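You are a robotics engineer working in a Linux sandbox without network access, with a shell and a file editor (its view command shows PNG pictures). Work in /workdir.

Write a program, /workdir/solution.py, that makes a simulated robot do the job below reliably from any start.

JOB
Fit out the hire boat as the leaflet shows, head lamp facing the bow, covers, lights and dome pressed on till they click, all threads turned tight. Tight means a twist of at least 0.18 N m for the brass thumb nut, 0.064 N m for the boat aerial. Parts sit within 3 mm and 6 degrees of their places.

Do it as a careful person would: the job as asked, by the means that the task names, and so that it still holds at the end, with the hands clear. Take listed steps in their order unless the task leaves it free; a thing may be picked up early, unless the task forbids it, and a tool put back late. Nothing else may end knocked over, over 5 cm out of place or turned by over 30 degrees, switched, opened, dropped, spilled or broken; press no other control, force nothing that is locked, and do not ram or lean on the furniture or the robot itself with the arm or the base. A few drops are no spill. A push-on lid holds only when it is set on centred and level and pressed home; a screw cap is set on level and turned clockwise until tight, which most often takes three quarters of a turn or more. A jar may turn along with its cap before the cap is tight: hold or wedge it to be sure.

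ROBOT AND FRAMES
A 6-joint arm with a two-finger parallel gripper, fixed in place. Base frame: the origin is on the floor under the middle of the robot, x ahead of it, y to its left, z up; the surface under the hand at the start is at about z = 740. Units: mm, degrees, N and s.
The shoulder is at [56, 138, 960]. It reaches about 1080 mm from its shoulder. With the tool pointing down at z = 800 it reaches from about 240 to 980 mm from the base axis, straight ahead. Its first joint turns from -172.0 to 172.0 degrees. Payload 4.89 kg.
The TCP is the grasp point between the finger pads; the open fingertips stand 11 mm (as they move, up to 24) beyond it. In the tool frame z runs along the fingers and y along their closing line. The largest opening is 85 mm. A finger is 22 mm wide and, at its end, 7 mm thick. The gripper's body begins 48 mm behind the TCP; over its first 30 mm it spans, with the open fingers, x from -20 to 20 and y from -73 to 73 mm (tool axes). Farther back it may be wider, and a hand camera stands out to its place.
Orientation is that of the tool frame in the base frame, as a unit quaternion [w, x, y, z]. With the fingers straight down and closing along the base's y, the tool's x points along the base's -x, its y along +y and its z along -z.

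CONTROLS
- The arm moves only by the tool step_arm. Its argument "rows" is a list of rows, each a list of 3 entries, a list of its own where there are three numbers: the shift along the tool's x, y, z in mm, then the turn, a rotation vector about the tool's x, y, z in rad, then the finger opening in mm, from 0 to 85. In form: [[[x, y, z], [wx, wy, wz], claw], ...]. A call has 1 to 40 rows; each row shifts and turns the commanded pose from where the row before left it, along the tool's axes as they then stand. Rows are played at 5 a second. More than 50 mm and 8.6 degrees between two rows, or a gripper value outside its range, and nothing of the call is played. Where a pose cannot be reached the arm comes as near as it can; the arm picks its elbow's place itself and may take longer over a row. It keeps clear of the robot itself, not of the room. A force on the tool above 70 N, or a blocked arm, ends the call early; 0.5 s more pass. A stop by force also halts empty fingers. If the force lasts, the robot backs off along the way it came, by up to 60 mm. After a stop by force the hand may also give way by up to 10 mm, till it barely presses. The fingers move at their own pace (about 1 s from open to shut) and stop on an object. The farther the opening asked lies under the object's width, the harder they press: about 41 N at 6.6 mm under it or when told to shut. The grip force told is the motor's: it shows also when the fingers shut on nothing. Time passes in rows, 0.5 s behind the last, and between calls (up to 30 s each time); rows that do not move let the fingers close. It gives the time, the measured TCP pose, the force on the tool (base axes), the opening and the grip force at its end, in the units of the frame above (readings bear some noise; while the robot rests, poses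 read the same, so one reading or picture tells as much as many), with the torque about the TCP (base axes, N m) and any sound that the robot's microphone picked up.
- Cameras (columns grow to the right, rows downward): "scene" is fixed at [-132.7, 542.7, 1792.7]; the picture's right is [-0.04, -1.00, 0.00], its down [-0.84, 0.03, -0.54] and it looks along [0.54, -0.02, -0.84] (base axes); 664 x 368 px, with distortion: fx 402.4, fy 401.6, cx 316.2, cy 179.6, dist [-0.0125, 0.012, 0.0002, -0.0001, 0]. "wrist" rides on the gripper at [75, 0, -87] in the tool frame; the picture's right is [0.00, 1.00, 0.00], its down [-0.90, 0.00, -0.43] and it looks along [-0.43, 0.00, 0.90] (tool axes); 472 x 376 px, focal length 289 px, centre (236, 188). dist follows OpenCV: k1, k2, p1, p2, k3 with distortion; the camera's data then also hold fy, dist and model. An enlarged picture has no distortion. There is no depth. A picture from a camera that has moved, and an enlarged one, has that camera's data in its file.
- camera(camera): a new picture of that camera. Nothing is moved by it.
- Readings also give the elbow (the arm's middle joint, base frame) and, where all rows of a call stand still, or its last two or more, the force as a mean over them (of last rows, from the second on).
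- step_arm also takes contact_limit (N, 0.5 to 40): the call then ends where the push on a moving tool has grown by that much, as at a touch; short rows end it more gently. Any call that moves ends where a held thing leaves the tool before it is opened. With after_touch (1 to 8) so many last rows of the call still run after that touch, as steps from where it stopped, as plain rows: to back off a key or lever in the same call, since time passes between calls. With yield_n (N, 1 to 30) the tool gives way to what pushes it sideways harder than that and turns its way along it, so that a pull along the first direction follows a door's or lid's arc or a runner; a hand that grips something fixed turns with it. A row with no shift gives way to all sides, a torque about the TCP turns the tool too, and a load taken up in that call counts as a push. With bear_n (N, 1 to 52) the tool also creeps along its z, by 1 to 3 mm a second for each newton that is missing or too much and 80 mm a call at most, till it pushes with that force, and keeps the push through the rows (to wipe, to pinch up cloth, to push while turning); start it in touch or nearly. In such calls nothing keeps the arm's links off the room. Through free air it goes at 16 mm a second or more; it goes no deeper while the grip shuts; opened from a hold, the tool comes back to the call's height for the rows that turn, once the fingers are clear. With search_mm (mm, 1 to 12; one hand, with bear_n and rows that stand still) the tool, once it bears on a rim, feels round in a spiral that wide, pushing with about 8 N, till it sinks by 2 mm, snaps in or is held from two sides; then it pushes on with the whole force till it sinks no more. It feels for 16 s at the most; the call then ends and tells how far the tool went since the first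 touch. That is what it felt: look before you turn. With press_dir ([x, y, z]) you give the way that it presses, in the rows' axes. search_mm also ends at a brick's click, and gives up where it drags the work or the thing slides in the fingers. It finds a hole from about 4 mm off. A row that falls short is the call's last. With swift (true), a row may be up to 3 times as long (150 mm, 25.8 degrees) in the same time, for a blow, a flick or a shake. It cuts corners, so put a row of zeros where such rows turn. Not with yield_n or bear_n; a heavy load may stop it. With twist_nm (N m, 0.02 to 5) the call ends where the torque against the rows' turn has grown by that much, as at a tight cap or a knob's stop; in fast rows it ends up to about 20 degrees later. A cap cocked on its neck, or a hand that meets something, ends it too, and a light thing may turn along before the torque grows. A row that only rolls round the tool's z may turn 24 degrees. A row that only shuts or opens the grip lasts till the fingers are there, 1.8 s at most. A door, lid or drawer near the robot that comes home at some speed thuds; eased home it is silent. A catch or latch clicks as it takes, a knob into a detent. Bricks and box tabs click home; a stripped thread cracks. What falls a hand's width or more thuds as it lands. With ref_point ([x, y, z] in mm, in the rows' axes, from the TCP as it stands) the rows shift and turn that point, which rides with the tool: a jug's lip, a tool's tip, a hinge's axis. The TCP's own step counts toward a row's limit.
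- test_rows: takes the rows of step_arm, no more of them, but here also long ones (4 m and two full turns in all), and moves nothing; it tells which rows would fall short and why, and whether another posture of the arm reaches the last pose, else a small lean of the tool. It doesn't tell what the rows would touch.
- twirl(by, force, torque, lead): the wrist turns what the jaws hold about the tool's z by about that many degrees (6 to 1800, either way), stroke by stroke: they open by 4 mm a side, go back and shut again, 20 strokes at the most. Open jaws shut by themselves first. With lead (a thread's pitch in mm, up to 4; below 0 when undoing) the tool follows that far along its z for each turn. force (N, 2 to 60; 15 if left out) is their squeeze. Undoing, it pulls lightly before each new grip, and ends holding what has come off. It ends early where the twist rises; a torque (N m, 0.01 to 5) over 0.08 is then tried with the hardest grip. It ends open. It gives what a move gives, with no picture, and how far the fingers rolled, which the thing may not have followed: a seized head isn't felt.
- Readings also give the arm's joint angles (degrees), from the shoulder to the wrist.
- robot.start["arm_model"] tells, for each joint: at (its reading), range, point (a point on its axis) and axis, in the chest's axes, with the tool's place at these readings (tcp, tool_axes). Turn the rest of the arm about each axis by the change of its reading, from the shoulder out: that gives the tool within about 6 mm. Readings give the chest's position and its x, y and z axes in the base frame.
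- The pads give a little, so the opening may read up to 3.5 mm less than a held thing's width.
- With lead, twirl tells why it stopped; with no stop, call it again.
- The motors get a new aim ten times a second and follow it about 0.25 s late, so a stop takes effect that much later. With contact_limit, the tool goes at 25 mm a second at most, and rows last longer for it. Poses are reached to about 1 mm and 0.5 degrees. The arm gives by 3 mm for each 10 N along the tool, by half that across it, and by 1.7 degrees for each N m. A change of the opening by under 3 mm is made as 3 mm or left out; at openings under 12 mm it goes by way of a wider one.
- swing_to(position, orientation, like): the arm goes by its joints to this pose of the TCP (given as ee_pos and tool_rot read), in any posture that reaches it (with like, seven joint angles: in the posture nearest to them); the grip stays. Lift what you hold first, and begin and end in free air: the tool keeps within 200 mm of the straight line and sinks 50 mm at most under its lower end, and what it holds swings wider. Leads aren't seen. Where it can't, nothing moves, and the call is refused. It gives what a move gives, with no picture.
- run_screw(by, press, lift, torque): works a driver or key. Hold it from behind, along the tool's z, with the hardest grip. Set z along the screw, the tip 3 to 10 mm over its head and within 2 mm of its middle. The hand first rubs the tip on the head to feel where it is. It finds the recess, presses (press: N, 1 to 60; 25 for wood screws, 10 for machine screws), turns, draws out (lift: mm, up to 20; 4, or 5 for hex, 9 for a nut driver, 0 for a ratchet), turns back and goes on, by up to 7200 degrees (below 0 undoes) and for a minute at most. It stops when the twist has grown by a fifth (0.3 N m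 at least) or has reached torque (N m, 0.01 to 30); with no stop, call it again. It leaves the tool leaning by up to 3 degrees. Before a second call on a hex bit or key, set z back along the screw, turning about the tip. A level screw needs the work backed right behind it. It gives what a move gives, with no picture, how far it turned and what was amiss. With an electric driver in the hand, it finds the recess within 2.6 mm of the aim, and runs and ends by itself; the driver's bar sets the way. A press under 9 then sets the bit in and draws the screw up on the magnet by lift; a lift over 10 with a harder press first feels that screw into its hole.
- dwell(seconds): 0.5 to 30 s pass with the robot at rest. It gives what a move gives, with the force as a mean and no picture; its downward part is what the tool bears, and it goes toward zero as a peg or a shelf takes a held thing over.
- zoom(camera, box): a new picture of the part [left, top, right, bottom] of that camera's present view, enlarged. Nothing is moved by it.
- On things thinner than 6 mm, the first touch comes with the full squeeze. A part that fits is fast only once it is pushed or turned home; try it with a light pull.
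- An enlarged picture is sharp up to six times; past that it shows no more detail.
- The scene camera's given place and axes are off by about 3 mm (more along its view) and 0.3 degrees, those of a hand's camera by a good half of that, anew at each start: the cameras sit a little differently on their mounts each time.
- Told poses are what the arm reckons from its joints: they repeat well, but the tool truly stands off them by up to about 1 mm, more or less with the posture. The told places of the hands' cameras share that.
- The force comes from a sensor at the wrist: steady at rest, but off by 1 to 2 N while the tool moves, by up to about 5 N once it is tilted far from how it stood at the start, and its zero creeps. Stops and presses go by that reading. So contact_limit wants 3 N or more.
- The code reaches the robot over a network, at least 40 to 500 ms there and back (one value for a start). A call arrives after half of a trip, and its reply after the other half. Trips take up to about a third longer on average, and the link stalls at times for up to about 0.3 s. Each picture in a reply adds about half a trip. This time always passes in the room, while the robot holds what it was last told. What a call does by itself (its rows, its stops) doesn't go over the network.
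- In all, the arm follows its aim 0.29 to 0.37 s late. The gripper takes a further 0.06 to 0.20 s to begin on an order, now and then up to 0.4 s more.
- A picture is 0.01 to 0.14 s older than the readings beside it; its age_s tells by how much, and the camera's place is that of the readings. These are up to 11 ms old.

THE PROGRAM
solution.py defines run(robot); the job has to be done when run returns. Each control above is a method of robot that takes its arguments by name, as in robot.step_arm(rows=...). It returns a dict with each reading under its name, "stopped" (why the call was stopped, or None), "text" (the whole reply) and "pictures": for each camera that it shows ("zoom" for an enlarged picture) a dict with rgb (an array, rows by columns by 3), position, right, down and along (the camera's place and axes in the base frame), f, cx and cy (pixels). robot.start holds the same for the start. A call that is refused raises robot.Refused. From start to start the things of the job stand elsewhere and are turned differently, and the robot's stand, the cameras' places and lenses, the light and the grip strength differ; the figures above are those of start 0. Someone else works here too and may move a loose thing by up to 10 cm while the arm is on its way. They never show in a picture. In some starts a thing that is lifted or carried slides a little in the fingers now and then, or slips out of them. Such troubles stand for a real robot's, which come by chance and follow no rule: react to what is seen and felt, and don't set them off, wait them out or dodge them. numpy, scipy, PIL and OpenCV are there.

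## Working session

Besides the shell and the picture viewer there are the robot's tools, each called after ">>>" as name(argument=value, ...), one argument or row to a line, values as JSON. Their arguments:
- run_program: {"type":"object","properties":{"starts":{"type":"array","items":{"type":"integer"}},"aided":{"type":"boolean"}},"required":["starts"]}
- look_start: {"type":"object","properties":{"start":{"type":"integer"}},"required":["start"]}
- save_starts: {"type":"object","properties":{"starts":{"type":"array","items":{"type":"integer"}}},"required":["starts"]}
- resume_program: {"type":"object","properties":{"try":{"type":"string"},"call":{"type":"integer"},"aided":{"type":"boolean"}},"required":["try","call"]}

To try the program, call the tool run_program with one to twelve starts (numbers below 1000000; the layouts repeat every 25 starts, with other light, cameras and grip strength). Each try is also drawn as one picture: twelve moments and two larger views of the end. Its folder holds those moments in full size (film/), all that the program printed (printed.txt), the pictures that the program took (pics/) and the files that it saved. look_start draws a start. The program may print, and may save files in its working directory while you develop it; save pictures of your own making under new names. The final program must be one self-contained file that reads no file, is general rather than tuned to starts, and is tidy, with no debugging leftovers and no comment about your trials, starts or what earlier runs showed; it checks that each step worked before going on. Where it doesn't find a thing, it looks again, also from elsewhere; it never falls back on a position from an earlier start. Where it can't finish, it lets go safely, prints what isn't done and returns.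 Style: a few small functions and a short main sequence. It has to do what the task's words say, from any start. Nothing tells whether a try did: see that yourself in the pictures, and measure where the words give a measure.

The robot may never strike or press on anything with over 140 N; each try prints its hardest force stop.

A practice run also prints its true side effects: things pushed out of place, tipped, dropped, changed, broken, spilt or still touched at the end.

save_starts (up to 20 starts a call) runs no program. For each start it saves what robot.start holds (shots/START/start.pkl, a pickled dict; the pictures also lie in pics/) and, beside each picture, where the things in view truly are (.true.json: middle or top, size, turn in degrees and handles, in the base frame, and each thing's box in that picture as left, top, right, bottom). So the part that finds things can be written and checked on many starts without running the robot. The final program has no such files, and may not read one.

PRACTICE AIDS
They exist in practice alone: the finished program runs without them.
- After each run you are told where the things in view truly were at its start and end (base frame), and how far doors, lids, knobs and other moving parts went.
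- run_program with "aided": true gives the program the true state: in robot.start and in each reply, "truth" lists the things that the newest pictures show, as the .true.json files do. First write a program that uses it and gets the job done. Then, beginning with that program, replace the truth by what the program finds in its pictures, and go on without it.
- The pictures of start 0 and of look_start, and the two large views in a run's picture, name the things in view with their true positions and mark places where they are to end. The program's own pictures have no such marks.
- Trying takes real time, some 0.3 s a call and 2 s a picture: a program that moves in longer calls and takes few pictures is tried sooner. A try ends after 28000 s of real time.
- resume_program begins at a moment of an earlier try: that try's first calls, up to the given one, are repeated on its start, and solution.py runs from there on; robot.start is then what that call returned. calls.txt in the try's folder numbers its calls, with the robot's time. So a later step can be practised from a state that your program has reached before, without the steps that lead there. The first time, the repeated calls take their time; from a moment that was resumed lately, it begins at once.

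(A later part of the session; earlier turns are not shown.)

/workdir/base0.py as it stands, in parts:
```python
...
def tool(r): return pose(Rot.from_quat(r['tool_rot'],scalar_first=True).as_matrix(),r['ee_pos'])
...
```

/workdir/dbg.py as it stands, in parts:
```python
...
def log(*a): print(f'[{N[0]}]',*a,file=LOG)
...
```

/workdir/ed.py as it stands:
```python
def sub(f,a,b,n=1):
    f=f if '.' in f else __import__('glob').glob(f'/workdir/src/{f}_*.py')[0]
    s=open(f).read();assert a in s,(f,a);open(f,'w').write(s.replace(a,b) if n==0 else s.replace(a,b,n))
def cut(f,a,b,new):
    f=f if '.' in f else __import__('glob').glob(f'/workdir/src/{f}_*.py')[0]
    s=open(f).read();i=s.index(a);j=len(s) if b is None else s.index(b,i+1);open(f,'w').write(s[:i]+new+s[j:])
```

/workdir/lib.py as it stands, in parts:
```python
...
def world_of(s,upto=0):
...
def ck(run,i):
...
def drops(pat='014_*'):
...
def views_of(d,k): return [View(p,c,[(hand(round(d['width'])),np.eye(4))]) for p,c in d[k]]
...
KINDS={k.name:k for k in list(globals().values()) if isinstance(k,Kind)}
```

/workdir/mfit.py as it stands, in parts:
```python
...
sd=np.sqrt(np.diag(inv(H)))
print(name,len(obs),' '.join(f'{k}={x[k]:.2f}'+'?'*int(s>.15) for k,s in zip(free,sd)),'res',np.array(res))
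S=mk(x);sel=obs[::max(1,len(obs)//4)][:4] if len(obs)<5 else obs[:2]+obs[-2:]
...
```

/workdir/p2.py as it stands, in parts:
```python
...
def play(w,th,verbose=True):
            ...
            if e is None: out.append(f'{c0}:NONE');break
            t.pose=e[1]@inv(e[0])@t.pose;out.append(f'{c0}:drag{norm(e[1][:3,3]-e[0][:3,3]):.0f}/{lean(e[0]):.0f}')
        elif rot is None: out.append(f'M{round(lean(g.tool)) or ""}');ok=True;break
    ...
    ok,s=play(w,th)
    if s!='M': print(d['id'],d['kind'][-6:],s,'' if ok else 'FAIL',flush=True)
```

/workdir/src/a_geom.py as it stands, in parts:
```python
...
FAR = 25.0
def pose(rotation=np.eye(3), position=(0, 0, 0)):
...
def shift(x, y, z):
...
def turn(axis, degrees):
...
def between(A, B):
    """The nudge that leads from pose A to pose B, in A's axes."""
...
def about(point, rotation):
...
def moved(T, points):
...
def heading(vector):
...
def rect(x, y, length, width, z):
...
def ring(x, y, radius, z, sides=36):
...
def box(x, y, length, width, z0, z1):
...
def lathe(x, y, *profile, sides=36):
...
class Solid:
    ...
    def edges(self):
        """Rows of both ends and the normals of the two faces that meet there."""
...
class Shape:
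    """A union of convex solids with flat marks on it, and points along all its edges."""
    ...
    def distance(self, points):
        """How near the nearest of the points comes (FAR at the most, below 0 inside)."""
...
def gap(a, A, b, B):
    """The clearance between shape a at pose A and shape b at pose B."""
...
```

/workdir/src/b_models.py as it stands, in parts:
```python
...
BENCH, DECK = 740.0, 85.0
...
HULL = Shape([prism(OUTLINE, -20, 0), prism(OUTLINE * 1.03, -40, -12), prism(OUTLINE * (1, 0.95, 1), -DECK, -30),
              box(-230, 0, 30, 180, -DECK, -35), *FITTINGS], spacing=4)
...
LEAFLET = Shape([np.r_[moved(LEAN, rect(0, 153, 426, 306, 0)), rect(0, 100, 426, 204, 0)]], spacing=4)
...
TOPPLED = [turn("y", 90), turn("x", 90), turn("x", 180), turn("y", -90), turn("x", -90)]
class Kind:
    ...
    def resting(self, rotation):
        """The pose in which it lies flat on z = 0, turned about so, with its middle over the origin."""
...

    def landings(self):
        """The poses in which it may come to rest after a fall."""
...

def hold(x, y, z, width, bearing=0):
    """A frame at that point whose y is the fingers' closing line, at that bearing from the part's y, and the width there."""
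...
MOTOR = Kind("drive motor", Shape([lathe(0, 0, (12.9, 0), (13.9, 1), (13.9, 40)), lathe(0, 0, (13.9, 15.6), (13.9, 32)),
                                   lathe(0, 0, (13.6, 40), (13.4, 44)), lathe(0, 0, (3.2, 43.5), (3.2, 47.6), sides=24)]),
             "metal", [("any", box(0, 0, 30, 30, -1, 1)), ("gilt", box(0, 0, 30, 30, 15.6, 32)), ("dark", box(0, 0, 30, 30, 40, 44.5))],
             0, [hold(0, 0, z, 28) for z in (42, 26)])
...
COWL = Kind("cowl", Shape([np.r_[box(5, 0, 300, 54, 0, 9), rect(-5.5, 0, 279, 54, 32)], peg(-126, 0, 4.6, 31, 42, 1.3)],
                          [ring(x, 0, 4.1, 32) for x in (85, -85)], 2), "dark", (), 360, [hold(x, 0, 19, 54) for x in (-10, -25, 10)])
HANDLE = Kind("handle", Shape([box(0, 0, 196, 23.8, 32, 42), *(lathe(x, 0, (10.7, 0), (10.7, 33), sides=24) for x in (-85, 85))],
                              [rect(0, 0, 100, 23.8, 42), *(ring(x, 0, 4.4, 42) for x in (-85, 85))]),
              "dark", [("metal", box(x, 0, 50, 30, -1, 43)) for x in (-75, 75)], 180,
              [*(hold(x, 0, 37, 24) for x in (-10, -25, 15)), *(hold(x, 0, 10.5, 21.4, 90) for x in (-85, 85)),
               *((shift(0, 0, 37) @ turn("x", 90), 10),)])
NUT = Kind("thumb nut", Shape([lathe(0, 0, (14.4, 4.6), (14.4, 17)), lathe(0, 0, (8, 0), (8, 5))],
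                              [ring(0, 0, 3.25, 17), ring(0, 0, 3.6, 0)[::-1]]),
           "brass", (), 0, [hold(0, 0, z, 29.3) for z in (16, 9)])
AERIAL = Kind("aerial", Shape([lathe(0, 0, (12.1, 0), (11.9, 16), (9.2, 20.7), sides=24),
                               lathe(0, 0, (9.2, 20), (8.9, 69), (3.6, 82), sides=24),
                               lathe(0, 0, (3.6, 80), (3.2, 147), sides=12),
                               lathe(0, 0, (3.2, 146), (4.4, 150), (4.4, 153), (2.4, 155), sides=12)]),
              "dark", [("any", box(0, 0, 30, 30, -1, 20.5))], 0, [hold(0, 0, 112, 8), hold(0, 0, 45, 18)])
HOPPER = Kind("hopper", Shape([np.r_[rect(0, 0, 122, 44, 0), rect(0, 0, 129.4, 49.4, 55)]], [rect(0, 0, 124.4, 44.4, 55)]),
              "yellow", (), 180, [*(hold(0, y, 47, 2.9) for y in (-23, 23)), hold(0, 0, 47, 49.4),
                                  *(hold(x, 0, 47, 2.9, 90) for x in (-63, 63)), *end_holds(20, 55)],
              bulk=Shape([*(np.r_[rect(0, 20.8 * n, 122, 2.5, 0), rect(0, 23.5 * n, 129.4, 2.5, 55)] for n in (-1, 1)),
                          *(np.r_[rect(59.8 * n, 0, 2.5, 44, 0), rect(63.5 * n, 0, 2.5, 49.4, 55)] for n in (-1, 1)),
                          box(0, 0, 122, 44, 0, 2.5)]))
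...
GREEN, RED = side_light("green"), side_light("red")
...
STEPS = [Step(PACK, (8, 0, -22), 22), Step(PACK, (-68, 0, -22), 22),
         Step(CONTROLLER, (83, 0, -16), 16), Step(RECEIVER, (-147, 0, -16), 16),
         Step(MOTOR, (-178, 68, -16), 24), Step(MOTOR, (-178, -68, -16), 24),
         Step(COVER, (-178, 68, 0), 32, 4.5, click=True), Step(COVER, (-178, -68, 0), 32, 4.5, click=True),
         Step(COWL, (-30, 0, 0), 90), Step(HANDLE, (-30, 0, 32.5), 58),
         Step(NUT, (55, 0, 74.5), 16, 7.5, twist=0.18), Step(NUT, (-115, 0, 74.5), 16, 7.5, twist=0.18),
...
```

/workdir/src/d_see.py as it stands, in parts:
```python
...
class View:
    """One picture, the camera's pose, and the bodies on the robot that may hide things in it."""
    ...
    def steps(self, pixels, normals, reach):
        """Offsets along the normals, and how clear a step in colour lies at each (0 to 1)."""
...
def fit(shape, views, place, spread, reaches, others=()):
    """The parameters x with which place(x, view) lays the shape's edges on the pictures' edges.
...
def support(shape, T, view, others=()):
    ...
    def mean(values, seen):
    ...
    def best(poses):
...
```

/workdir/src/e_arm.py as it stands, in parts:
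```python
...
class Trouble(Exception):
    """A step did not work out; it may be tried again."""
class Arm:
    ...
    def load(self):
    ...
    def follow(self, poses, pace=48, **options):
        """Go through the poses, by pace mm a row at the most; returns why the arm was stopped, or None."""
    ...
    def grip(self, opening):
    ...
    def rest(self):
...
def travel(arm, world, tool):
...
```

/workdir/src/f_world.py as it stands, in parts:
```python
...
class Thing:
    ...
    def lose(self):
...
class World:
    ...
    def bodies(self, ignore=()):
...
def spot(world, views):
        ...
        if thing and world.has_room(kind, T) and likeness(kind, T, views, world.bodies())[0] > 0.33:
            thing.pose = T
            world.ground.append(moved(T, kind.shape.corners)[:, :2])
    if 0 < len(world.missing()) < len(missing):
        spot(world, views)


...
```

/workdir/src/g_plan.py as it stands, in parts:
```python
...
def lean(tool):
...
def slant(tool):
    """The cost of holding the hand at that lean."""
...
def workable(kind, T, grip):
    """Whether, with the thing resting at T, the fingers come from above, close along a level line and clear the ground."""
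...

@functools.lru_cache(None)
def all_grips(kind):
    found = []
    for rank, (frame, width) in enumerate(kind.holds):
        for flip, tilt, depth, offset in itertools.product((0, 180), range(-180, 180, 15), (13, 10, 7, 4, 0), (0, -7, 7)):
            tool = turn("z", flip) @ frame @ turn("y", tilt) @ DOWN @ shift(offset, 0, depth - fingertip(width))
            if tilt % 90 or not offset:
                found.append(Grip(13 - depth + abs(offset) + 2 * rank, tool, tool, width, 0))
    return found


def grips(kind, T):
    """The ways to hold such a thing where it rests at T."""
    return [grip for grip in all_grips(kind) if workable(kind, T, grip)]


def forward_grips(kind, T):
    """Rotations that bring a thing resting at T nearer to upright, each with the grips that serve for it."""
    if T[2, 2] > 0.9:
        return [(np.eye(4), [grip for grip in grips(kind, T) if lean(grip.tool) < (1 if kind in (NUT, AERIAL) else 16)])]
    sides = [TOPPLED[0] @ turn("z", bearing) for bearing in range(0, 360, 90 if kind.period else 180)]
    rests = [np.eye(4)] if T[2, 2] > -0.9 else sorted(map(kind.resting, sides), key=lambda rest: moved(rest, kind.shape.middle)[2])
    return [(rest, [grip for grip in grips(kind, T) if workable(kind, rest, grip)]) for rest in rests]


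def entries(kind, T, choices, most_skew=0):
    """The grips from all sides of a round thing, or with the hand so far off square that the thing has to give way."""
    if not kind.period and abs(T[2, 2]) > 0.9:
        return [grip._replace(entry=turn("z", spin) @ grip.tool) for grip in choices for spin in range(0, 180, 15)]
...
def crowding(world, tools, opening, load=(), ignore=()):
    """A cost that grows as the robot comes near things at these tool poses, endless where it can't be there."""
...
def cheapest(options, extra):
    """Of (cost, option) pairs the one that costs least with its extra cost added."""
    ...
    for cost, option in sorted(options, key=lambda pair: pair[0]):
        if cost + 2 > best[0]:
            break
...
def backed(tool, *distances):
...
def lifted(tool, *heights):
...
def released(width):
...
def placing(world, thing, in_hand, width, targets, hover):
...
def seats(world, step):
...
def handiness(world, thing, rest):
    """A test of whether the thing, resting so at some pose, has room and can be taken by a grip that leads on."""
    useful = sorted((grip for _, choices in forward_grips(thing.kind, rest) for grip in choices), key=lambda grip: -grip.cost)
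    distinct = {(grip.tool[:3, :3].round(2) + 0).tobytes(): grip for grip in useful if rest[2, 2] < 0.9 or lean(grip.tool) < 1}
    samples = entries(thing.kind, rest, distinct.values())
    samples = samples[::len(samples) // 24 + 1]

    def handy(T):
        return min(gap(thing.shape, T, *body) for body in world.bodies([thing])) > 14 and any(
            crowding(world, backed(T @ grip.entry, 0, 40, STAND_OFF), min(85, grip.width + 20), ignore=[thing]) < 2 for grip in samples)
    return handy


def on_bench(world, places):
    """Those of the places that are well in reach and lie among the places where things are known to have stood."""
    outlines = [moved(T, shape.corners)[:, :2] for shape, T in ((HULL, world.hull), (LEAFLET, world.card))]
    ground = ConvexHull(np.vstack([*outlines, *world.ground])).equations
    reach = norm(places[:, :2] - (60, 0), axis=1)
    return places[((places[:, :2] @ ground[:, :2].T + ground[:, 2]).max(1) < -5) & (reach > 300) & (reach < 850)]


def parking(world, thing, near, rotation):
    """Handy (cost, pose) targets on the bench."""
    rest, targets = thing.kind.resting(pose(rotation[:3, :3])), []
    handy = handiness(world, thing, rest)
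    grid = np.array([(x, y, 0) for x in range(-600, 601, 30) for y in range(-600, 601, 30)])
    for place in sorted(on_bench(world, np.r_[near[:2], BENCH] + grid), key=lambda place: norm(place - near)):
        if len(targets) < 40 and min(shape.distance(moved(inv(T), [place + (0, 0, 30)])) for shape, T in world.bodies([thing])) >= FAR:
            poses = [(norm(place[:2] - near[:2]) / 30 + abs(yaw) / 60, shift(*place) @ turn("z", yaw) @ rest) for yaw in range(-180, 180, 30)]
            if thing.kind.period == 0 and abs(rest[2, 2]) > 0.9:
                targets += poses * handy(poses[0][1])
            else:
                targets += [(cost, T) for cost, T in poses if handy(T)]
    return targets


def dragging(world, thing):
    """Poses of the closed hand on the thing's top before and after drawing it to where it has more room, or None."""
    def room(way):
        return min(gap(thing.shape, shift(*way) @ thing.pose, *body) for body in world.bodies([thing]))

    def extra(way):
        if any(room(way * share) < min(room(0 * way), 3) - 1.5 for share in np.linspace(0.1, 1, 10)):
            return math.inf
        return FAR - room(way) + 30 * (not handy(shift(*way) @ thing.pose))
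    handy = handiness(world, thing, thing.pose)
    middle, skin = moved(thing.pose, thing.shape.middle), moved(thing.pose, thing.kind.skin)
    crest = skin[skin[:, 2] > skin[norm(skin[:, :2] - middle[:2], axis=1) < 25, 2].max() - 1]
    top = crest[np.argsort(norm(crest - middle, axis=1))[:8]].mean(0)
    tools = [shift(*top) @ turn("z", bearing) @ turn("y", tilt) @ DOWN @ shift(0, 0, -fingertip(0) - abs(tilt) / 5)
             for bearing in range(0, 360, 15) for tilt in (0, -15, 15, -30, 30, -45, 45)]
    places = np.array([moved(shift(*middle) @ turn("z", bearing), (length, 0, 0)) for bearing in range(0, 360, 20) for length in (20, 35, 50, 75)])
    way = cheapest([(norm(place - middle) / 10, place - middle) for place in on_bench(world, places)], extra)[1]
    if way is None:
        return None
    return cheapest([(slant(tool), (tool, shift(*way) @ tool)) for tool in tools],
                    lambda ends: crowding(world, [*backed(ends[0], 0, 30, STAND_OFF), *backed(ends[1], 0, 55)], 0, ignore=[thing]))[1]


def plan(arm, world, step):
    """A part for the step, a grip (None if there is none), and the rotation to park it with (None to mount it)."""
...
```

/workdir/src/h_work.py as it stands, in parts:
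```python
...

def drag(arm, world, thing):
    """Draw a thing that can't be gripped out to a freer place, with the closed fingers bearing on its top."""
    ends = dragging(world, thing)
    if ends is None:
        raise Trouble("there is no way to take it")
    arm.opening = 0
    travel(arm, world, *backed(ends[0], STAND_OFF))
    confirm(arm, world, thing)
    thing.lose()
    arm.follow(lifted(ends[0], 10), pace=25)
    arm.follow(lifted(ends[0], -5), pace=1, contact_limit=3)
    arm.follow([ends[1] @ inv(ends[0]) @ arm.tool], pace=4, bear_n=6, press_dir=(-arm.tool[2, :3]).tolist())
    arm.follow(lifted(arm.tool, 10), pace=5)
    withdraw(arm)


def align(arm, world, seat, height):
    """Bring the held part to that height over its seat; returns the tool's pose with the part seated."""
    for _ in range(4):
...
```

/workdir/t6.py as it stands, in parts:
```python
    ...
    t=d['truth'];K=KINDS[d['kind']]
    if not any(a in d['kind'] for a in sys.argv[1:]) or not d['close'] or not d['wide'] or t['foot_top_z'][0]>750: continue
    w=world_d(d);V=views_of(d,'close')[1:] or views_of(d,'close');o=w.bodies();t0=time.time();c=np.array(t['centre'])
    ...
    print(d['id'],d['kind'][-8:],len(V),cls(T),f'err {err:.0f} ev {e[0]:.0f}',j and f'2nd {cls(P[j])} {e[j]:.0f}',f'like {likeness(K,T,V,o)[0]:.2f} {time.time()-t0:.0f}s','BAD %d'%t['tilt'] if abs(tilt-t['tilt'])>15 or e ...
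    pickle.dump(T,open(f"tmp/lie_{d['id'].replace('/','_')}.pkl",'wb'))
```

```bash
cd /workdir && python3 - <<'P'
from ed import *
cut('b','    def landings','def hold','''    def steady(self, rotation):
        length, width, height = np.ptp(moved(rotation, self.shape.corners), axis=0)
        return height < 2.7 * min(length, width)

    def landings(self):
        """The poses in which it may come to rest after a fall."""
        rotations = TOPPLED[:3:2] if self.period == 0 else TOPPLED[:3] if self.period == 180 else TOPPLED
        return [self.resting(rotation) for rotation in [np.eye(4), *filter(self.steady, rotations)]]


''')
cut('g','@functools','def entries','''@functools.lru_cache(None)
def all_grips(kind):
    """Lists of grips that differ only in where on the pads the hold comes to lie."""
    found = []
    for rank, (frame, width) in enumerate(kind.holds):
        for flip, tilt, depth in itertools.product((0, 180), range(-180, 180, 15), (13, 10, 7, 4, 0)):
            centred = turn("z", flip) @ frame @ turn("y", tilt) @ DOWN @ shift(0, 0, depth - fingertip(width))
            tools = {offset: centred @ shift(offset, 0, 0) for offset in (0, -7, 7)}
            found.append([Grip(13 - depth + abs(offset) + 2 * rank, tool, tool, width, 0) for offset, tool in tools.items()])
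    return found


def grips(kind, *rests):
    """The ways to hold such a thing that work in each of those resting poses."""
    firsts = (next((grip for grip in alike if all(workable(kind, T, grip) for T in rests)), None) for alike in all_grips(kind))
    return list(filter(None, firsts))


def forward_grips(kind, T):
    """Rotations that bring a thing resting at T nearer to upright, each with the grips that serve for it."""
    if T[2, 2] > 0.9:
        return [(np.eye(4), [grip for grip in grips(kind, T) if lean(grip.tool) < (1 if kind in (NUT, AERIAL) else 16)])]
    sides = [TOPPLED[0] @ turn("z", bearing) for bearing in range(0, 360, 90 if kind.period else 180)]
    rests = map(kind.resting, [np.eye(4)] if T[2, 2] > -0.9 else filter(kind.steady, sides))
    return [(rest, grips(kind, T, rest)) for rest in sorted(rests, key=lambda rest: moved(rest, kind.shape.middle)[2])]


''')
sub('g','''    useful = sorted((grip for _, choices in forward_grips(thing.kind, rest) for grip in choices), key=lambda grip: -grip.cost)
    distinct = {(grip.tool[:3, :3].round(2) + 0).tobytes(): grip for grip in useful if rest[2, 2] < 0.9 or lean(grip.tool) < 1}
''','''    useful = [grip for _, choices in forward_grips(thing.kind, rest) for grip in choices if rest[2, 2] < 0.9 or lean(grip.tool) < 1
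              if gap(hand(round(released(grip.width))), grip.tool, thing.shape, np.eye(4)) > 1.5]
    distinct = {(grip.tool[:3, :3].round(2) + 0).tobytes(): grip for grip in sorted(useful, key=lambda grip: -grip.cost)}
''')
sub('g','''min(85, grip.width + 20), ignore=[thing]) < 2 for''','''min(85, grip.width + 20), ignore=[thing]) < limit for''')
sub('g','''    def handy(T):
        return min(gap(thing.shape, T, *body) for body in world.bodies([thing])) > 14 and any(
            crowding(world, backed(T @ grip.entry, 0, 40, STAND_OFF), min(85, grip.width + 20), ignore=[thing]) < limit for grip in samples)
''','''    def handy(T):
        return min(gap(thing.shape, T, *body) for body in world.bodies([thing])) > 14 and any(
            crowding(world, backed(T @ grip.entry, 4, 40, STAND_OFF), min(85, grip.width + 24), ignore=[thing]) < 2 for grip in samples)
''')
sub('p2.py',"if s!='M': print","if s!='M' and (not ok or len(s.split())>3 or '(' in s or 'drag' in s or 'top' in s or th.kind in (HOPPER,HANDLE,AERIAL)): print")
P
(timeout 570 python3 p2.py pack contr receiver motor lamp > tmp/a.txt &  timeout 570 python3 p2.py hopper cowl handle nut aerial  light dome > tmp/b.txt; wait); cat tmp/a.txt tmp/b.txt | awk '{printf "%s; ", $0} END{print ""}' | sed 's/  */ /g'
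```

```text
0/0062 r pack top:U150 y:U60 M ; 0/0121 roller x:H90(8s) x:U45 M ; 0/0359 hopper y:H90 y:U30 M ; 10/0400 aerial x:H90 x:U60 M ; 10/0481 dome top:U150 x:U45 M ; 11/0418 hopper y:H90 y:U30 M ; 3/0212 handle y:U60 M ; Traceback (most recent call last):
  File "/workdir/p2.py", line 27, in <module>
    ok,s=play(w,th)
         ~~~~^^^^^^
  File "/workdir/p2.py", line 9, in play
    t0=time.time();t,g,rot=plan(A,w,st);c0=cls(t.pose)
                           ~~~~^^^^^^^^
  File "/workdir/src/g_plan.py", line 227, in plan
    grip = choices and choose_grip(arm, world, thing, choices, parking(world, thing, thing.pose[:3, 3], rotation), 30)
                                                               ~~~~~~~^^^^^^^^^^^^^^^^^^^^^^^^^^^^^^^^^^^^^^^^^^^
  File "/workdir/src/g_plan.py", line 184, in parking
    targets += poses * handy(poses[0][1])
               ~~~~~~^~~~~~~~~~~~~~~~~~~~
TypeError: can't multiply sequence by non-int of type 'numpy.bool'
Traceback (most recent call last):
  File "/workdir/p2.py", line 27, in <module>
    ok,s=play(w,th)
         ~~~~^^^^^^
  File "/workdir/p2.py", line 9, in play
    t0=time.time();t,g,rot=plan(A,w,st);c0=cls(t.pose)
                           ~~~~^^^^^^^^
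  File "/workdir/src/g_plan.py", line 227, in plan
    grip = choices and choose_grip(arm, world, thing, choices, parking(world, thing, thing.pose[:3, 3], rotation), 30)
                                                               ~~~~~~~^^^^^^^^^^^^^^^^^^^^^^^^^^^^^^^^^^^^^^^^^^^
  File "/workdir/src/g_plan.py", line 184, in parking
    targets += poses * handy(poses[0][1])
               ~~~~~~^~~~~~~~~~~~~~~~~~~~
TypeError: can't multiply sequence by non-int of type 'numpy.bool'
```

```bash
cd /workdir && python3 - <<'P'
from ed import *
sub('g','targets += poses * handy(poses[0][1])','targets += poses if handy(poses[0][1]) else []')
P
cat > p3.py <<'P'
# planner on random falls: p3.py seed count
from p2 import *
def case(seed):
    rng=np.random.default_rng(seed);s=int(rng.integers(12));i=int(rng.integers(19));w=world_of(s,i);th=w.things[i];K=th.kind
    if th.pose is None: return None
    was=th.pose[:2,3].copy();th.pose=None;L=K.landings()
    if K is COWL: L=L[:1]
    if K in (MOTOR,AERIAL,GREEN,RED): L=L[1:2]
    if K in (HOPPER,HANDLE): L=[T for T in L if abs(T[2,0])<.5 and T[2,2]>-.5]
    for _ in range(500):
        p=was+(w.hull[:2,3]-was)*rng.uniform(0,.5)+rng.normal(0,50,2);T=shift(*p,BENCH)@turn('z',rng.uniform(0,360))@L[rng.integers(len(L))]
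        if min(gap(K.shape,T,*b) for b in w.bodies())>0 and moved(inv(w.area),T[:3,3])[1]>-235: th.pose=T;return s,i,w,th
if __name__=='__main__':
  for seed in range(int(sys.argv[1]),int(sys.argv[2])):
    c=case(seed)
    if not c: continue
    s,i,w,th=c;g=min(gap(th.shape,th.pose,*b) for b in w.bodies([th]));t0=time.time();ok,o=play(w,th)
    print(seed,th.kind.name[-6:],f'g{g:.0f}',o,'' if ok else 'FAIL',flush=True)
P
(timeout 570 python3 p3.py 0 100 > tmp/a.txt 2>&1 &  timeout 570 python3 p3.py 100 200 > tmp/b.txt 2>&1; wait); wc -l tmp/a.txt tmp/b.txt; cat tmp/a.txt tmp/b.txt | grep "FAIL\|drag\|s)\|Error" | awk '{printf "%s; ", $0} END{print ""}' | sed 's/  */ /g'
```

```text
 100 tmp/a.txt
  99 tmp/b.txt
 199 total
2 motor g19 x:H90s-15(9s) x:U60 M ; 12 motor g14 x:H90s15(12s) x:U60 M ; 18 cover g6 top:U150(9s) x:U60 M ; 20 motor g5 x:drag35/0 x:H90 x:U60 M ; 35 cover g25 top:U150(8s) x:U60 M ; 41 dome g4 up:H30(9s) M ; 54 motor g15 x:drag20/0 x:drag20/0 x:H120s30 x:U60 M ; 62 mb nut g25 x:H90(10s) x:U45 M ; 75 motor g18 x:H90(14s) x:U60 M ; 79 light g25 x:H90(16s) x:U45 M ; 127 r pack g25 top:H180 top:H180 top:H180 top:H180 top:H180 top:H180 FAIL; 138 mb nut g8 x:H90s75(9s) x:U60 M ; 139 cover g10 top:U150(9s) x:U60 M ; 155 motor g25 x:H60s-15(13s) x:U45 M ; 156 roller g6 top:H165s30(9s) top:U150 y:U60 M ; 158 dome g25 top:U150(8s) x:U60 M ; 164 r pack g25 top:H180 top:H180 top:H180 top:H180 top:H180 top:H180 FAIL; 167 roller g17 top:H180(14s) top:U150 x:U60 M ; 183 dome g25 top:U150(13s) x:U60 M ; 184 r pack g25 top:H180(21s) top:U150(17s) x:U60 M ; 185 motor g3 x:drag35/0 x:H90(13s) x:U60 M ; 
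```

```bash
cd /workdir && python3 - <<'P'
from p3 import *
for seed in (127,164):
    s,i,w,th=case(seed);K=th.kind
    for n in range(2):
        print(seed,'pose',th.pose[:3,3],round(heading(th.pose[:,0])))
        for rot,ch in forward_grips(K,th.pose):
            P=parking(w,th,th.pose[:3,3],rot);ok=[g for g in ch if joints_for(th.pose@g.entry) is not None and opening_for(w,th,g)[0]<math.inf]
            pl=[placing(w,th,inv(g.tool),g.width,P,30)[0] for g in ok]
            print('  rot',rot[2,:3],len(ch),'park',len(P),'pickable',[(round(lean(g.tool)),g.width,g.cost) for g in ok][:4],np.round(pl[:4]))
        t,g,rot=plan(A,w,STEPS[i]);th.pose=placing(w,t,inv(g.tool),g.width,parking(w,t,t.pose[:3,3],rot),30)[1]
P
```

```text
127 pose [  43.19 -789.4   786.  ] 131
  rot [-0.  1.  0.] 29 park 40 pickable [(150, 70, 19), (150, 70, 8), (150, 70, 11), (150, 70, 14)] [inf inf inf inf]
  rot [ 0. -1.  0.] 29 park 40 pickable [] []
  rot [-1.  0.  0.] 67 park 43 pickable [] []
  rot [1. 0. 0.] 67 park 43 pickable [] []
127 pose [  43.19 -789.4   786.  ] 131
  rot [-0.  1.  0.] 29 park 40 pickable [(150, 70, 19), (150, 70, 8), (150, 70, 11), (150, 70, 14)] [inf inf inf inf]
  rot [ 0. -1.  0.] 29 park 40 pickable [] []
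  rot [-1.  0.  0.] 67 park 43 pickable [] []
  rot [1. 0. 0.] 67 park 43 pickable [] []
164 pose [  25.78 -785.89  786.  ] 63
  rot [-0.  1.  0.] 29 park 41 pickable [(150, 70, 19), (150, 70, 8), (150, 70, 11), (150, 70, 14)] [inf inf inf inf]
  rot [ 0. -1.  0.] 29 park 41 pickable [] []
  rot [-1.  0.  0.] 67 park 42 pickable [] []
  rot [1. 0. 0.] 67 park 42 pickable [(135, 36, 13), (135, 36, 16), (150, 36, 13), (150, 36, 16)] [inf inf inf inf]
164 pose [  25.78 -785.89  786.  ] 63
  rot [-0.  1.  0.] 29 park 41 pickable [(150, 70, 19), (150, 70, 8), (150, 70, 11), (150, 70, 14)] [inf inf inf inf]
  rot [ 0. -1.  0.] 29 park 41 pickable [] []
  rot [-1.  0.  0.] 67 park 43 pickable [] []
  rot [1. 0. 0.] 67 park 43 pickable [(135, 36, 13), (135, 36, 16), (150, 36, 13), (150, 36, 16)] [inf inf inf inf]
```

```bash
cd /workdir && python3 - <<'P'
from ed import *
cut('g','def parking','def dragging','''def parking(world, thing, near, rotation):
    """Handy (cost, pose) targets on the bench, near that point but not at the arm's full stretch."""
    def remoteness(place):
        return norm(place[:2] - near[:2]) / 30 + max(0, norm(place[:2] - (60, 0)) - 680) / 10
    rest, targets = thing.kind.resting(pose(rotation[:3, :3])), []
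    handy, round_ = handiness(world, thing, rest), thing.kind.period == 0 and abs(rest[2, 2]) > 0.9
    grid = np.array([(x, y, 0) for x in range(-680, 681, 40) for y in range(-680, 681, 40)])
    for place in sorted(on_bench(world, np.r_[near[:2], BENCH] + grid), key=remoteness):
        if len(targets) < 60 and min(shape.distance(moved(inv(T), [place + (0, 0, 30)])) for shape, T in world.bodies([thing])) >= FAR:
            poses = [shift(*place) @ turn("z", yaw) @ rest for yaw in range(0, 360, 30)]
            targets += [(remoteness(place), T) for T in (poses * bool(handy(poses[0])) if round_ else filter(handy, poses))]
    return targets


''')
P
(timeout 570 python3 p3.py 120 260 > tmp/a.txt 2>&1 &  timeout 570 python3 p3.py 300 440 > tmp/b.txt 2>&1; wait); wc -l tmp/a.txt tmp/b.txt; cat tmp/a.txt tmp/b.txt | grep "FAIL\|drag\|([2-9][0-9]s)\|Error" | awk '{printf "%s; ", $0} END{print ""}' | sed 's/  */ /g'
```

```text
 139 tmp/a.txt
 132 tmp/b.txt
 271 total
185 motor g3 x:drag35/0 x:H90 x:U60 M ; 233 r pack g1 up:H15 up:H0 up:H0 up:H0 up:H0 up:H0 FAIL; 234 d lamp g2 x:NONE FAIL; 238 cover g1 up:drag75/15 M ; 324 motor g7 x:drag50/0 x:H90 x:U60 M ; 352 motor g13 x:drag20/0 x:H90 x:U60 M ; 391 r pack g4 y:H90 y:U60 up:H0 up:H0 up:H0 up:H0 FAIL; 404 motor g17 x:NONE FAIL; 
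```

```bash
cd /workdir && python3 - <<'P'
from p3 import *
for seed in (233,391):
    s,i,w,th=case(seed);K=th.kind;play(w,th);print(seed,s,i,th.pose[:3,3])
    ch=forward_grips(K,th.pose)[0][1];ok=[g for g in ch if joints_for(th.pose@g.entry) is not None and opening_for(w,th,g)[0]<math.inf]
    print(len(ch),len(ok),sorted({(g.width,round(lean(g.tool))) for g in ok}))
    for g in ch:
        if lean(g.tool)<1 and g.cost in(0,6) : print(g.width,g.cost,[why(w,T@g.tool,released(g.width),[th]) for c,T in seats(w,STEPS[i])][:1],placing(w,th,inv(g.tool),g.width,seats(w,STEPS[i]),47)[0])
for seed in (234,404):
    s,i,w,th=case(seed);print(seed,s,i,th.pose[:3,3],moved(inv(w.hull),th.pose[:3,3]),(inv(w.hull)@th.pose)[:3,2],moved(inv(w.card),th.pose[:3,3]))
    print(why(w,shift(*moved(th.pose,th.shape.middle)+(0,0,40))@DOWN,0,[th]))
P
```

```text
233 1 1 [711.07 160.09 740.  ]
180 42 [(70, 0), (70, 15)]
36 0 ['hand1-hull:3.0 hand0-hull:3.0 hand5-hull:20.3'] 11.830910117176137
36 6 ['hand1-hull:9.0 hand0-hull:9.0 hand5-hull:23.0'] 1.9744910677068055
36 0 ['hand1-hull:3.0 hand0-hull:3.0 hand6-hull:13.7'] 11.830910117176138
36 6 ['hand0-hull:9.0 hand1-hull:9.0 hand6-hull:19.1'] 1.974491067706806
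70 6 ['hand2-hull:-20.0 hand1-power pack:-8.4 hand0-hull:-5.9'] inf
70 6 ['hand3-hull:-20.0 hand0-power pack:-8.4 hand1-hull:-5.9'] inf
391 2 0 [698.41 261.58 740.  ]
180 60 [(70, 0), (70, 15)]
36 0 ['hand0-hull:3.0 hand1-hull:3.0 hand6-hull:13.7'] 11.924809233444327
36 6 ['hand1-hull:9.0 hand0-hull:9.0 hand6-hull:19.1'] 1.7247973558833314
36 0 ['hand1-hull:3.0 hand0-hull:3.0 hand5-hull:20.3'] 11.924809233444327
36 6 ['hand1-hull:9.0 hand0-hull:9.0 hand5-hull:23.1'] 1.7247973558833316
70 6 ['hand3-hull:-20.0 hand1-hull:-6.9 hand4-hull:2.0'] inf
70 6 ['hand2-hull:-20.0 hand0-hull:-6.9 hand4-hull:2.0'] inf
234 5 15 [885.77 223.22 755.6 ] [225.21  82.61 -68.62] [-0.7  -0.72  0.  ] [  39.1  -162.14   15.6 ]
hand2-hull:-5.4 hand3-hull:-2.8 hand0-hull:-1.7
404 11 5 [433.17 790.27 753.85] [-346.47  164.06  -71.54] [-0.98 -0.2   0.  ] [-534.7  -135.48   13.85]
hand1-hopper:9.6 hand3-hopper:12.6 hand0-hopper:17.8
```

```bash
cd /workdir && python3 - <<'P'
from ed import *
sub('g','''    useful = [grip for _, choices in forward_grips(thing.kind, rest) for grip in choices if rest[2, 2] < 0.9 or lean(grip.tool) < 1
              if gap(''','''    useful = [grip for _, choices in forward_grips(thing.kind, rest) for grip in choices
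              if rest[2, 2] < 0.9 or lean(grip.tool) < 1 and grip.width == thing.kind.holds[0][1]
              if gap(''')
cut('g','def on_bench','def parking','''def on_bench(world, places):
    """Those of the places that lie among the places where things are known to have stood."""
    outlines = [moved(T, shape.corners)[:, :2] for shape, T in ((HULL, world.hull), (LEAFLET, world.card))]
    ground = ConvexHull(np.vstack([*outlines, *world.ground])).equations
    return places[(places[:, :2] @ ground[:, :2].T + ground[:, 2]).max(1) < -5]


''')
sub('f','''        thing.pose = T


def search''','''        thing.pose = T
        world.ground.append(moved(T, thing.shape.middle)[:2])


def search''')
cut('g','def dragging','def plan','''def dragging(world, thing):
    """The closed hand's pose on the thing's top and the shift that draws it to where it has more room, or None."""
    def room(way):
        return min(gap(thing.shape, shift(*way) @ thing.pose, *body) for body in world.bodies([thing]))

    def best_tool(way):
        return cheapest(tools, lambda tool: crowding(world, backed(shift(*way) @ tool, 0, 55), 0, ignore=[thing]))

    def extra(way):
        if any(room(way * share) < min(room(0 * way), 3) - 1.5 for share in np.linspace(0.1, 1, 10)):
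            return math.inf
        return FAR - room(way) + 30 * (not handy(shift(*way) @ thing.pose)) + best_tool(way)[0]
    handy, middle, skin = handiness(world, thing, thing.pose), moved(thing.pose, thing.shape.middle), moved(thing.pose, thing.kind.skin)
    crest = skin[skin[:, 2] > skin[norm(skin[:, :2] - middle[:2], axis=1) < 25, 2].max() - 1]
    top = crest[np.argsort(norm(crest - middle, axis=1))[:8]].mean(0)
    tools = [shift(*top) @ turn("z", bearing) @ turn("y", tilt) @ DOWN @ shift(-11 * np.sign(tilt), 0, -fingertip(0))
             for bearing in range(0, 360, 15) for tilt in range(-45, 61, 15)]
    tools = [(slant(tool) + crowding(world, backed(tool, 0, 30, STAND_OFF), 0, ignore=[thing]), tool) for tool in tools]
    places = np.vstack([ring(*middle[:2], length, middle[2], 18) for length in (20, 35, 50, 75)])
    way = cheapest([(norm(place - middle) / 10, place - middle) for place in on_bench(world, places)], extra)[1]
    return None if way is None else (best_tool(way)[1], way)


''')
sub('g','''        if cost + 2 > best[0]:''','''        if cost + 2 >= best[0]:''')
cut('h','def drag','def align','''def drag(arm, world, thing):
    """Draw a thing that can't be gripped out to a freer place, with the closed fingers bearing on its top."""
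    tool, way = dragging(world, thing) or (None, None)
    if tool is None:
        raise Trouble("there is no way to take it")
    planned, arm.opening = thing.pose, 0
    travel(arm, world, *backed(tool, STAND_OFF))
    confirm(arm, world, thing)
    if abs(between(planned, thing.pose)).max() > 4:
        raise Trouble("it lies otherwise than planned for")
    thing.lose()
    arm.follow(backed(tool, 15), pace=25)
    arm.follow([tool, *lifted(tool, -5)], pace=1, contact_limit=3)
    arm.follow([shift(*way) @ arm.tool], pace=4, bear_n=6, press_dir=(-arm.tool[2, :3]).tolist())
    withdraw(arm)


''')
sub('p2.py',"t.pose=e[1]@inv(e[0])@t.pose;out.append(f'{c0}:drag{norm(e[1][:3,3]-e[0][:3,3]):.0f}/{lean(e[0]):.0f}')","t.pose=shift(*e[1])@t.pose;out.append(f'{c0}:drag{norm(e[1]):.0f}/{lean(e[0]):.0f}')")
sub('p3.py',"th.pose=T;return","th.pose=T;w.ground.append(moved(T,K.shape.middle)[:2]);return")
P
python3 - <<'P'
from p3 import *
T=turn('y',30)@DOWN
print('corner check',moved(T@shift(-11,0,-fingertip(0)),hand(0).corners)[:,2].min(), moved(T@shift(11,0,-fingertip(0)),hand(0).corners)[:,2].min())
for seed in (233,391,234,404,54,20,238):
    s,i,w,th=case(seed);t0=time.time();print(seed,play(w,th),round(time.time()-t0))
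P
```

```text
corner check -10.999999999999998 0.0
233 (True, 'up:H15 M') 4
391 (True, 'y:H90 y:U60 M') 10
234 (True, 'x:drag75/15(8s) x:H90 x:U60 M') 14
404 (True, 'x:drag20/0 x:H90(9s) x:U60 M') 20
54 (True, 'x:drag20/0 x:drag20/0 x:H120s30 x:U60 M') 21
20 (True, 'x:drag50/0 x:H90 x:U60 M') 17
238 (True, 'up:drag75/15(9s) M') 10
```

```bash
cd /workdir && sed -i 's/shift(-11 \* np.sign(tilt)/shift(11 * np.sign(tilt)/' src/g_plan.py && cat > t9.py <<'P'
from lib import *
R=collections.defaultdict(list)
for f in sorted(glob.glob('runs/01[34]_start*/dat/*_seat.pkl')):
    d=pickle.load(open(f,'rb'));K=KINDS[d[2]];T=d[3];run=f.split('/')[1];n=int(f.split('/')[-1][:4])
    i=max(int(m[2]) for m in re.finditer(r'\[(\d+)\] == step (\d+)',open(f'runs/{run}/log.txt').read()) if int(m[1])<n)
    w,_=ck(run,i);w.hull=w.hull if K.period==0 else w.hull
    v=View(d[0],d[1],[(hand(round(released(K.holds[0][1]))),np.eye(4))]);o=[b for b in w.bodies() if b[0] is not K.bulk or norm(b[1][:2,3]-w.hull[:2,3])<230 and b[1][2,3]>790]
    x=fit(K.shape,[v],lambda x,_:shift(*x)@T,(1,1,1),(3,2,1.5,1),o);s=support(K.shape,shift(*x)@T,v,o)
    U=shift(0,0,-8)@T;y=fit(K.shape,[v],lambda x,_:shift(*x)@U,(1,1,1),(3,2,1.5,1),o);s2=support(K.shape,shift(*y)@U,v,o)
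    R[K.name].append([norm(x),x[2],s,norm(y),s2])
for k,r in R.items(): r=np.array(r);print(f'{k:17s} off {r[:,0].max():.1f} z {np.median(r[:,1]):.1f} sup {np.sort(r[:,2])[:3]} | 8mm high passes {((r[:,3]<4.5)&(r[:,4]>.4)).mean():.2f} sup {np.median(r[:,4]):.2f}')
P
(python3 t9.py > tmp/a.txt 2>&1; python3 t4.py >> tmp/a.txt 2>&1) & python3 c4.py 0 1 2 3 4 5 > tmp/b.txt 2>&1; wait; cut -c1-200 tmp/a.txt; cut -c1-200 tmp/b.txt
```

```text
power pack        off 1.8 z 0.7 sup [0.94 0.97 0.97] | 8mm high passes 0.18 sup 0.97
speed controller  off 1.0 z 0.1 sup [0.85 0.88 0.9 ] | 8mm high passes 1.00 sup 0.66
radio receiver    off 2.1 z 0.9 sup [0.82 0.86 0.88] | 8mm high passes 1.00 sup 0.69
drive motor       off 2.2 z 1.6 sup [0.87 0.88 0.89] | 8mm high passes 1.00 sup 0.79
motor cover       off 3.8 z -1.6 sup [0.77 0.81 0.84] | 8mm high passes 0.00 sup 0.37
cowl              off 1.6 z 0.3 sup [0.59 0.63 0.64] | 8mm high passes 0.56 sup 0.48
handle            off 1.8 z -1.3 sup [0.53 0.72 0.77] | 8mm high passes 1.00 sup 0.65
thumb nut         off 2.0 z 1.4 sup [0.89 0.9  0.9 ] | 8mm high passes 0.42 sup 0.83
aerial            off 1.6 z 0.9 sup [0.68 0.69 0.73] | 8mm high passes 1.00 sup 0.67
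hopper            off 2.3 z 0.8 sup [0.43 0.56 0.62] | 8mm high passes 0.92 sup 0.63
head lamp         off 2.8 z 0.6 sup [0.91 0.96 0.97] | 8mm high passes 0.40 sup 0.90
green light       off 2.1 z 0.6 sup [0.8  0.85 0.9 ] | 8mm high passes 1.00 sup 0.61
red light         off 1.0 z 0.4 sup [0.87 0.89 0.91] | 8mm high passes 1.00 sup 0.73
dome              off 3.9 z 2.8 sup [0.99 0.99 0.99] | 8mm high passes 1.00 sup 0.60
power pack             13 med [ 0.1 -0.1 -0.1 -0.   0. ] mad [0.4 0.1 0.4 0.  0. ] out []
speed controller       6 med [ 0.5 -0.1 -0.3 -0.   0. ] mad [0.3 0.1 0.3 0.  0. ] out []
radio receiver         7 med [ 0.  -0.1  0.1 -0.  -0. ] mad [0.1 0.1 1.1 0.  0. ] out []
drive motor            12 med [ 1.  -0.1 -1.3 -0.  -0. ] mad [0.3 0.2 0.7 0.  0. ] out []
motor cover            12 med [-0.4 -0.1 -0.5 -0.   1.8] mad [0.2 0.2 0.6 0.  0.2] out []
cowl                   8 med [ 0.7 -0.   0.5 -0.   0. ] mad [0.6 0.5 1.3 0.  0. ] out []
handle                 6 med [-0.7 -0.1 -1.  -0.  -0. ] mad [0.6 0.3 0.4 0.  0. ] out []
thumb nut              13 med [ 0.  -0.1 -0.2 -0.   0. ] mad [0.4 0.2 0.2 0.  0. ] out []
aerial                 6 med [-0.1 -0.1  0.6  0.   0. ] mad [0.7 0.2 1.4 0.  0. ] out []
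hopper                 13 med [0.3 0.4 2.1 0.5 0. ] mad [0.3 0.3 1.2 0.9 0.7] out [[1.5, 1.0, 6.2, -4.3, -0.8]]
head lamp              7 med [-0.8  0.1  0.4  0.   0. ] mad [0.2 0.2 1.2 0.  0. ] out [[7.0, 0.1, -9.7, -0.0, -20.9]]
green light lying      11 med [-0.4 -0.1 -0.   0.   0. ] mad [1.3 0.2 0.7 0.  0. ] out [[-2.1, 0.3, 3.9, 0.0, 0.0], [-4.7, -1.0, 8.4, 0.0, -0.0], [-0.3, -0.3, -0.4, 0.0, 5.5]]
green light            32 med [ 0.4 -0.1 -0.  -0.  -0. ] mad [0.4 0.1 0.5 0.  0. ] out []
drive motor lying      2 med [ 0.2 -0.  -0.2  0.   0. ] mad [0.1 0.5 0.3 0.  0. ] out []
red light lying        2 med [ 0.   0.3 -0.1 -0.   0. ] mad [0.2 0.  0.1 0.  0. ] out []
red light              8 med [0.7 0.2 0.  0.  0. ] mad [0.4 0.  0.5 0.  0. ] out []
0.71 0.71 0 50.5 [] pac85 pac80 con67 rec55 mot50 mot43 cov83 cov73 cow73!! han73 nut88 nut83 aer50 hop77 hop62 lam83 lig65 lig54 dom98
0.75 0.57 1 49.8 [] pac77 pac75 con71 rec59 mot48 mot39 cov83 cov76 cow81!! han74 nut83 nut83 aer47 hop64 hop60 lam72 lig40 lig56 dom89
0.75 0.56 2 43.3 [] pac91 pac91 con74 rec65 mot63 mot46 cov89 cov81 cow67!! han83 nut92 nut89 aer51 hop83 hop73 lam93 lig62 lig67 dom94
0.72 0.48 3 45.6 [] pac90 pac85 con81 rec61 mot58 mot55 cov90 cov87 cow68!! han75 nut93 nut86 aer59 hop87 hop75 lam87 lig66 lig60 dom92
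0.74 0.56 4 47.4 [] pac74 pac74 con64 rec64 mot44 mot43 cov84 cov76 cow75!! han77 nut83 nut82 aer44 hop72 hop64 lam87 lig65 lig52 dom85
0.72 0.43 5 46.4 [] pac88 pac85 con80 rec68 mot55 mot49 cov88 cov82 cow83!! han89 nut91 nut89 aer71 hop86 hop73 lam81 lig66 lig46 dom98
```

```bash
cd /workdir && cat > mfit2.py <<'P'
from t6 import *
from scipy.spatial import cKDTree
J={'drive motor':(dict(r=13.9,a=15.6,b=32,c=40,d=44,rc=13.5,rs=3.2,e=47.6),lambda g:([lathe(0,0,(g.r-1,0),(g.r,1),(g.r,g.c)),lathe(0,0,(g.r,g.a),(g.r,g.b)),lathe(0,0,(g.rc+.1,g.c),(g.rc-.1,g.d)),lathe(0,0,(g.rs,g.d-.5),(g.rs,g.e),sides=24)],[])),
'motor cover':(dict(r=23,a=37,rt=22.7,b=39,ri=19.3),lambda g:([lathe(0,0,(g.r,0),(g.r,g.a)),lathe(0,0,(g.rt,g.a),(19,g.b),(10,40))],[ring(0,0,g.ri,0)[::-1]])),
'dome':(dict(r=18,a=14,ri=4.9),lambda g:([lathe(0,0,(g.r,0),(g.r,g.a),(16,18.6),(11,21.4),(4,22.3))],[ring(0,0,g.ri,0)[::-1]])),
'head lamp':(dict(l=29.3,w=41.6,h=30,lz=17,lr=9,lx=15.6,ly=10,s=12.4),lambda g:([box(0,0,g.l,g.w,0,g.h),*[moved(shift(0,y,g.lz)@turn('y',90),lathe(0,0,(g.lr,14),(g.lr,g.lx),sides=24)) for y in (-g.ly,g.ly)]],[rect(0,0,g.s,g.s,0)[::-1]]))}
for name,(x,sh) in J.items():
    K=KINDS[name];obs=[]
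    for d in drops():
        f=f"tmp/lie_{d['id'].replace('/','_')}.pkl"
        if d['kind']==name and os.path.exists(f) and len(d['close'])>3 and d['id']!='10/0237' and d['truth']['foot_top_z'][0]<750: obs.append([views_of(d,'close'),pickle.load(open(f,'rb')),np.zeros(4)])
    mk=lambda x:Shape(*sh(type('o',(),x)),1);fr=list(x)
    Tof=lambda o,p:shift(*p[:3])@about(o[1][:3,3],turn('z',p[3]))@o[1]
    for R in (1.5,1,.7,.6):
        S=mk(x);Ss=[mk({**x,k:x[k]+.05}) for k in fr];H=np.eye(len(fr)+4*len(obs))*3;g=np.zeros(len(H))
        for i,o in enumerate(obs):
          for v in o[0]:
            _,u,n,sc=v.edges(S,Tof(o,o[2]),(),3000)
            if len(u)<20: continue
            span=max(2,R/np.median(sc));off,st=v.steps(u,n,span);k=(st*np.exp(-.5*(off/span*1.5)**2)).argmax(1);s=st[np.arange(len(k)),k];r=off[k];w=s*(s>.15)/(1+(r/span*2.5)**2)*min(1,300/len(u));Jm=np.zeros((len(u),len(H)))
            def dd(S2,p):
                _,u2,n2,_=v.edges(S2,Tof(o,p),(),3000);j=cKDTree(u2).query(u)[1];q=((u2[j]-u)*n2[j]).sum(1)*np.sign((n2[j]*n).sum(1))/.05;q[(abs((n2[j]*n).sum(1))<.95)|(abs(q)>2.5/sc)]=0;return q
            for j,S2 in enumerate(Ss): Jm[:,j]=dd(S2,o[2])
            for j in range(4): Jm[:,len(fr)+4*i+j]=dd(S,o[2]+np.eye(4)[j]*.05)
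            H+=Jm.T@(Jm*w[:,None]);g+=Jm.T@(w*r)
        dx=np.linalg.solve(H,g)
        for j,k in enumerate(fr): x[k]+=dx[j]
        for i,o in enumerate(obs): o[2]=o[2]+dx[len(fr)+4*i:][:4]
    print(name,len(obs),' '.join(f'{k}={x[k]:.2f}'+'?'*int(s>.15) for k,s in zip(fr,np.sqrt(np.diag(inv(H))))),'dz',np.array([o[2][2] for o in obs]))
P
python3 mfit2.py & python3 c4.py 6 7 8 9 10 11 | cut -c1-200; wait
```

```text
drive motor 8 r=14.13 a=15.81 b=31.72 c=39.63 d=44.48 rc=13.32 rs=3.73 e=47.64 dz [ 0.13 -0.24 -0.25 -0.    0.76  0.96  0.88  0.68]
motor cover 4 r=22.88 a=37.75 rt=22.34 b=39.00? ri=19.51 dz [ 0.33 -0.08  0.82  0.57]
dome 4 r=18.10 a=14.89 ri=4.68 dz [-0.44  0.22  0.29  0.44]
head lamp 2 l=29.49 w=41.69 h=29.45 lz=17.60 lr=8.83 lx=15.70 ly=10.03 s=12.94 dz [-0.63  0.92]
0.76 0.55 6 52.8 [] pac85 pac84 con76 rec62 mot61 mot52 cov84 cov84 cow75!! han81 nut91 nut88 aer51 hop80 hop72 lam80 lig58 lig60 dom89
0.75 0.59 7 44.9 [] pac87 pac83 con79 rec64 mot59 mot50 cov87 cov82 cow71!! han79 nut88 nut53 aer50 hop76 hop68 lam77 lig67 lig64 dom86
0.71 0.41 8 44.8 [] pac79 pac77 con78 rec60 mot61 mot50 cov83 cov82 cow87!! han79 nut89 nut86 aer53 hop82 hop75 lam90 lig57 lig61 dom86
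0.76 0.45 9 52.7 [] pac91 pac79 con70 rec66 mot58 mot57 cov86 cov82 cow85!! han69 nut90 nut90 aer55 hop85 hop79 lam97 lig58 lig51 dom92
0.73 0.5 10 56.7 [] pac74 pac67 con73 rec60 mot50 mot41 cov82 cov77 cow60!! han70 nut81 nut79 aer50 hop73 hop63 lam71 lig53 lig37 dom93
0.72 0.41 11 46.5 [] pac82 pac81 con81 rec61 mot54 mot51 cov84 cov75 cow83!! han71 nut90 nut87 aer51 hop78 hop71 lam91 lig56 lig68 dom92
```

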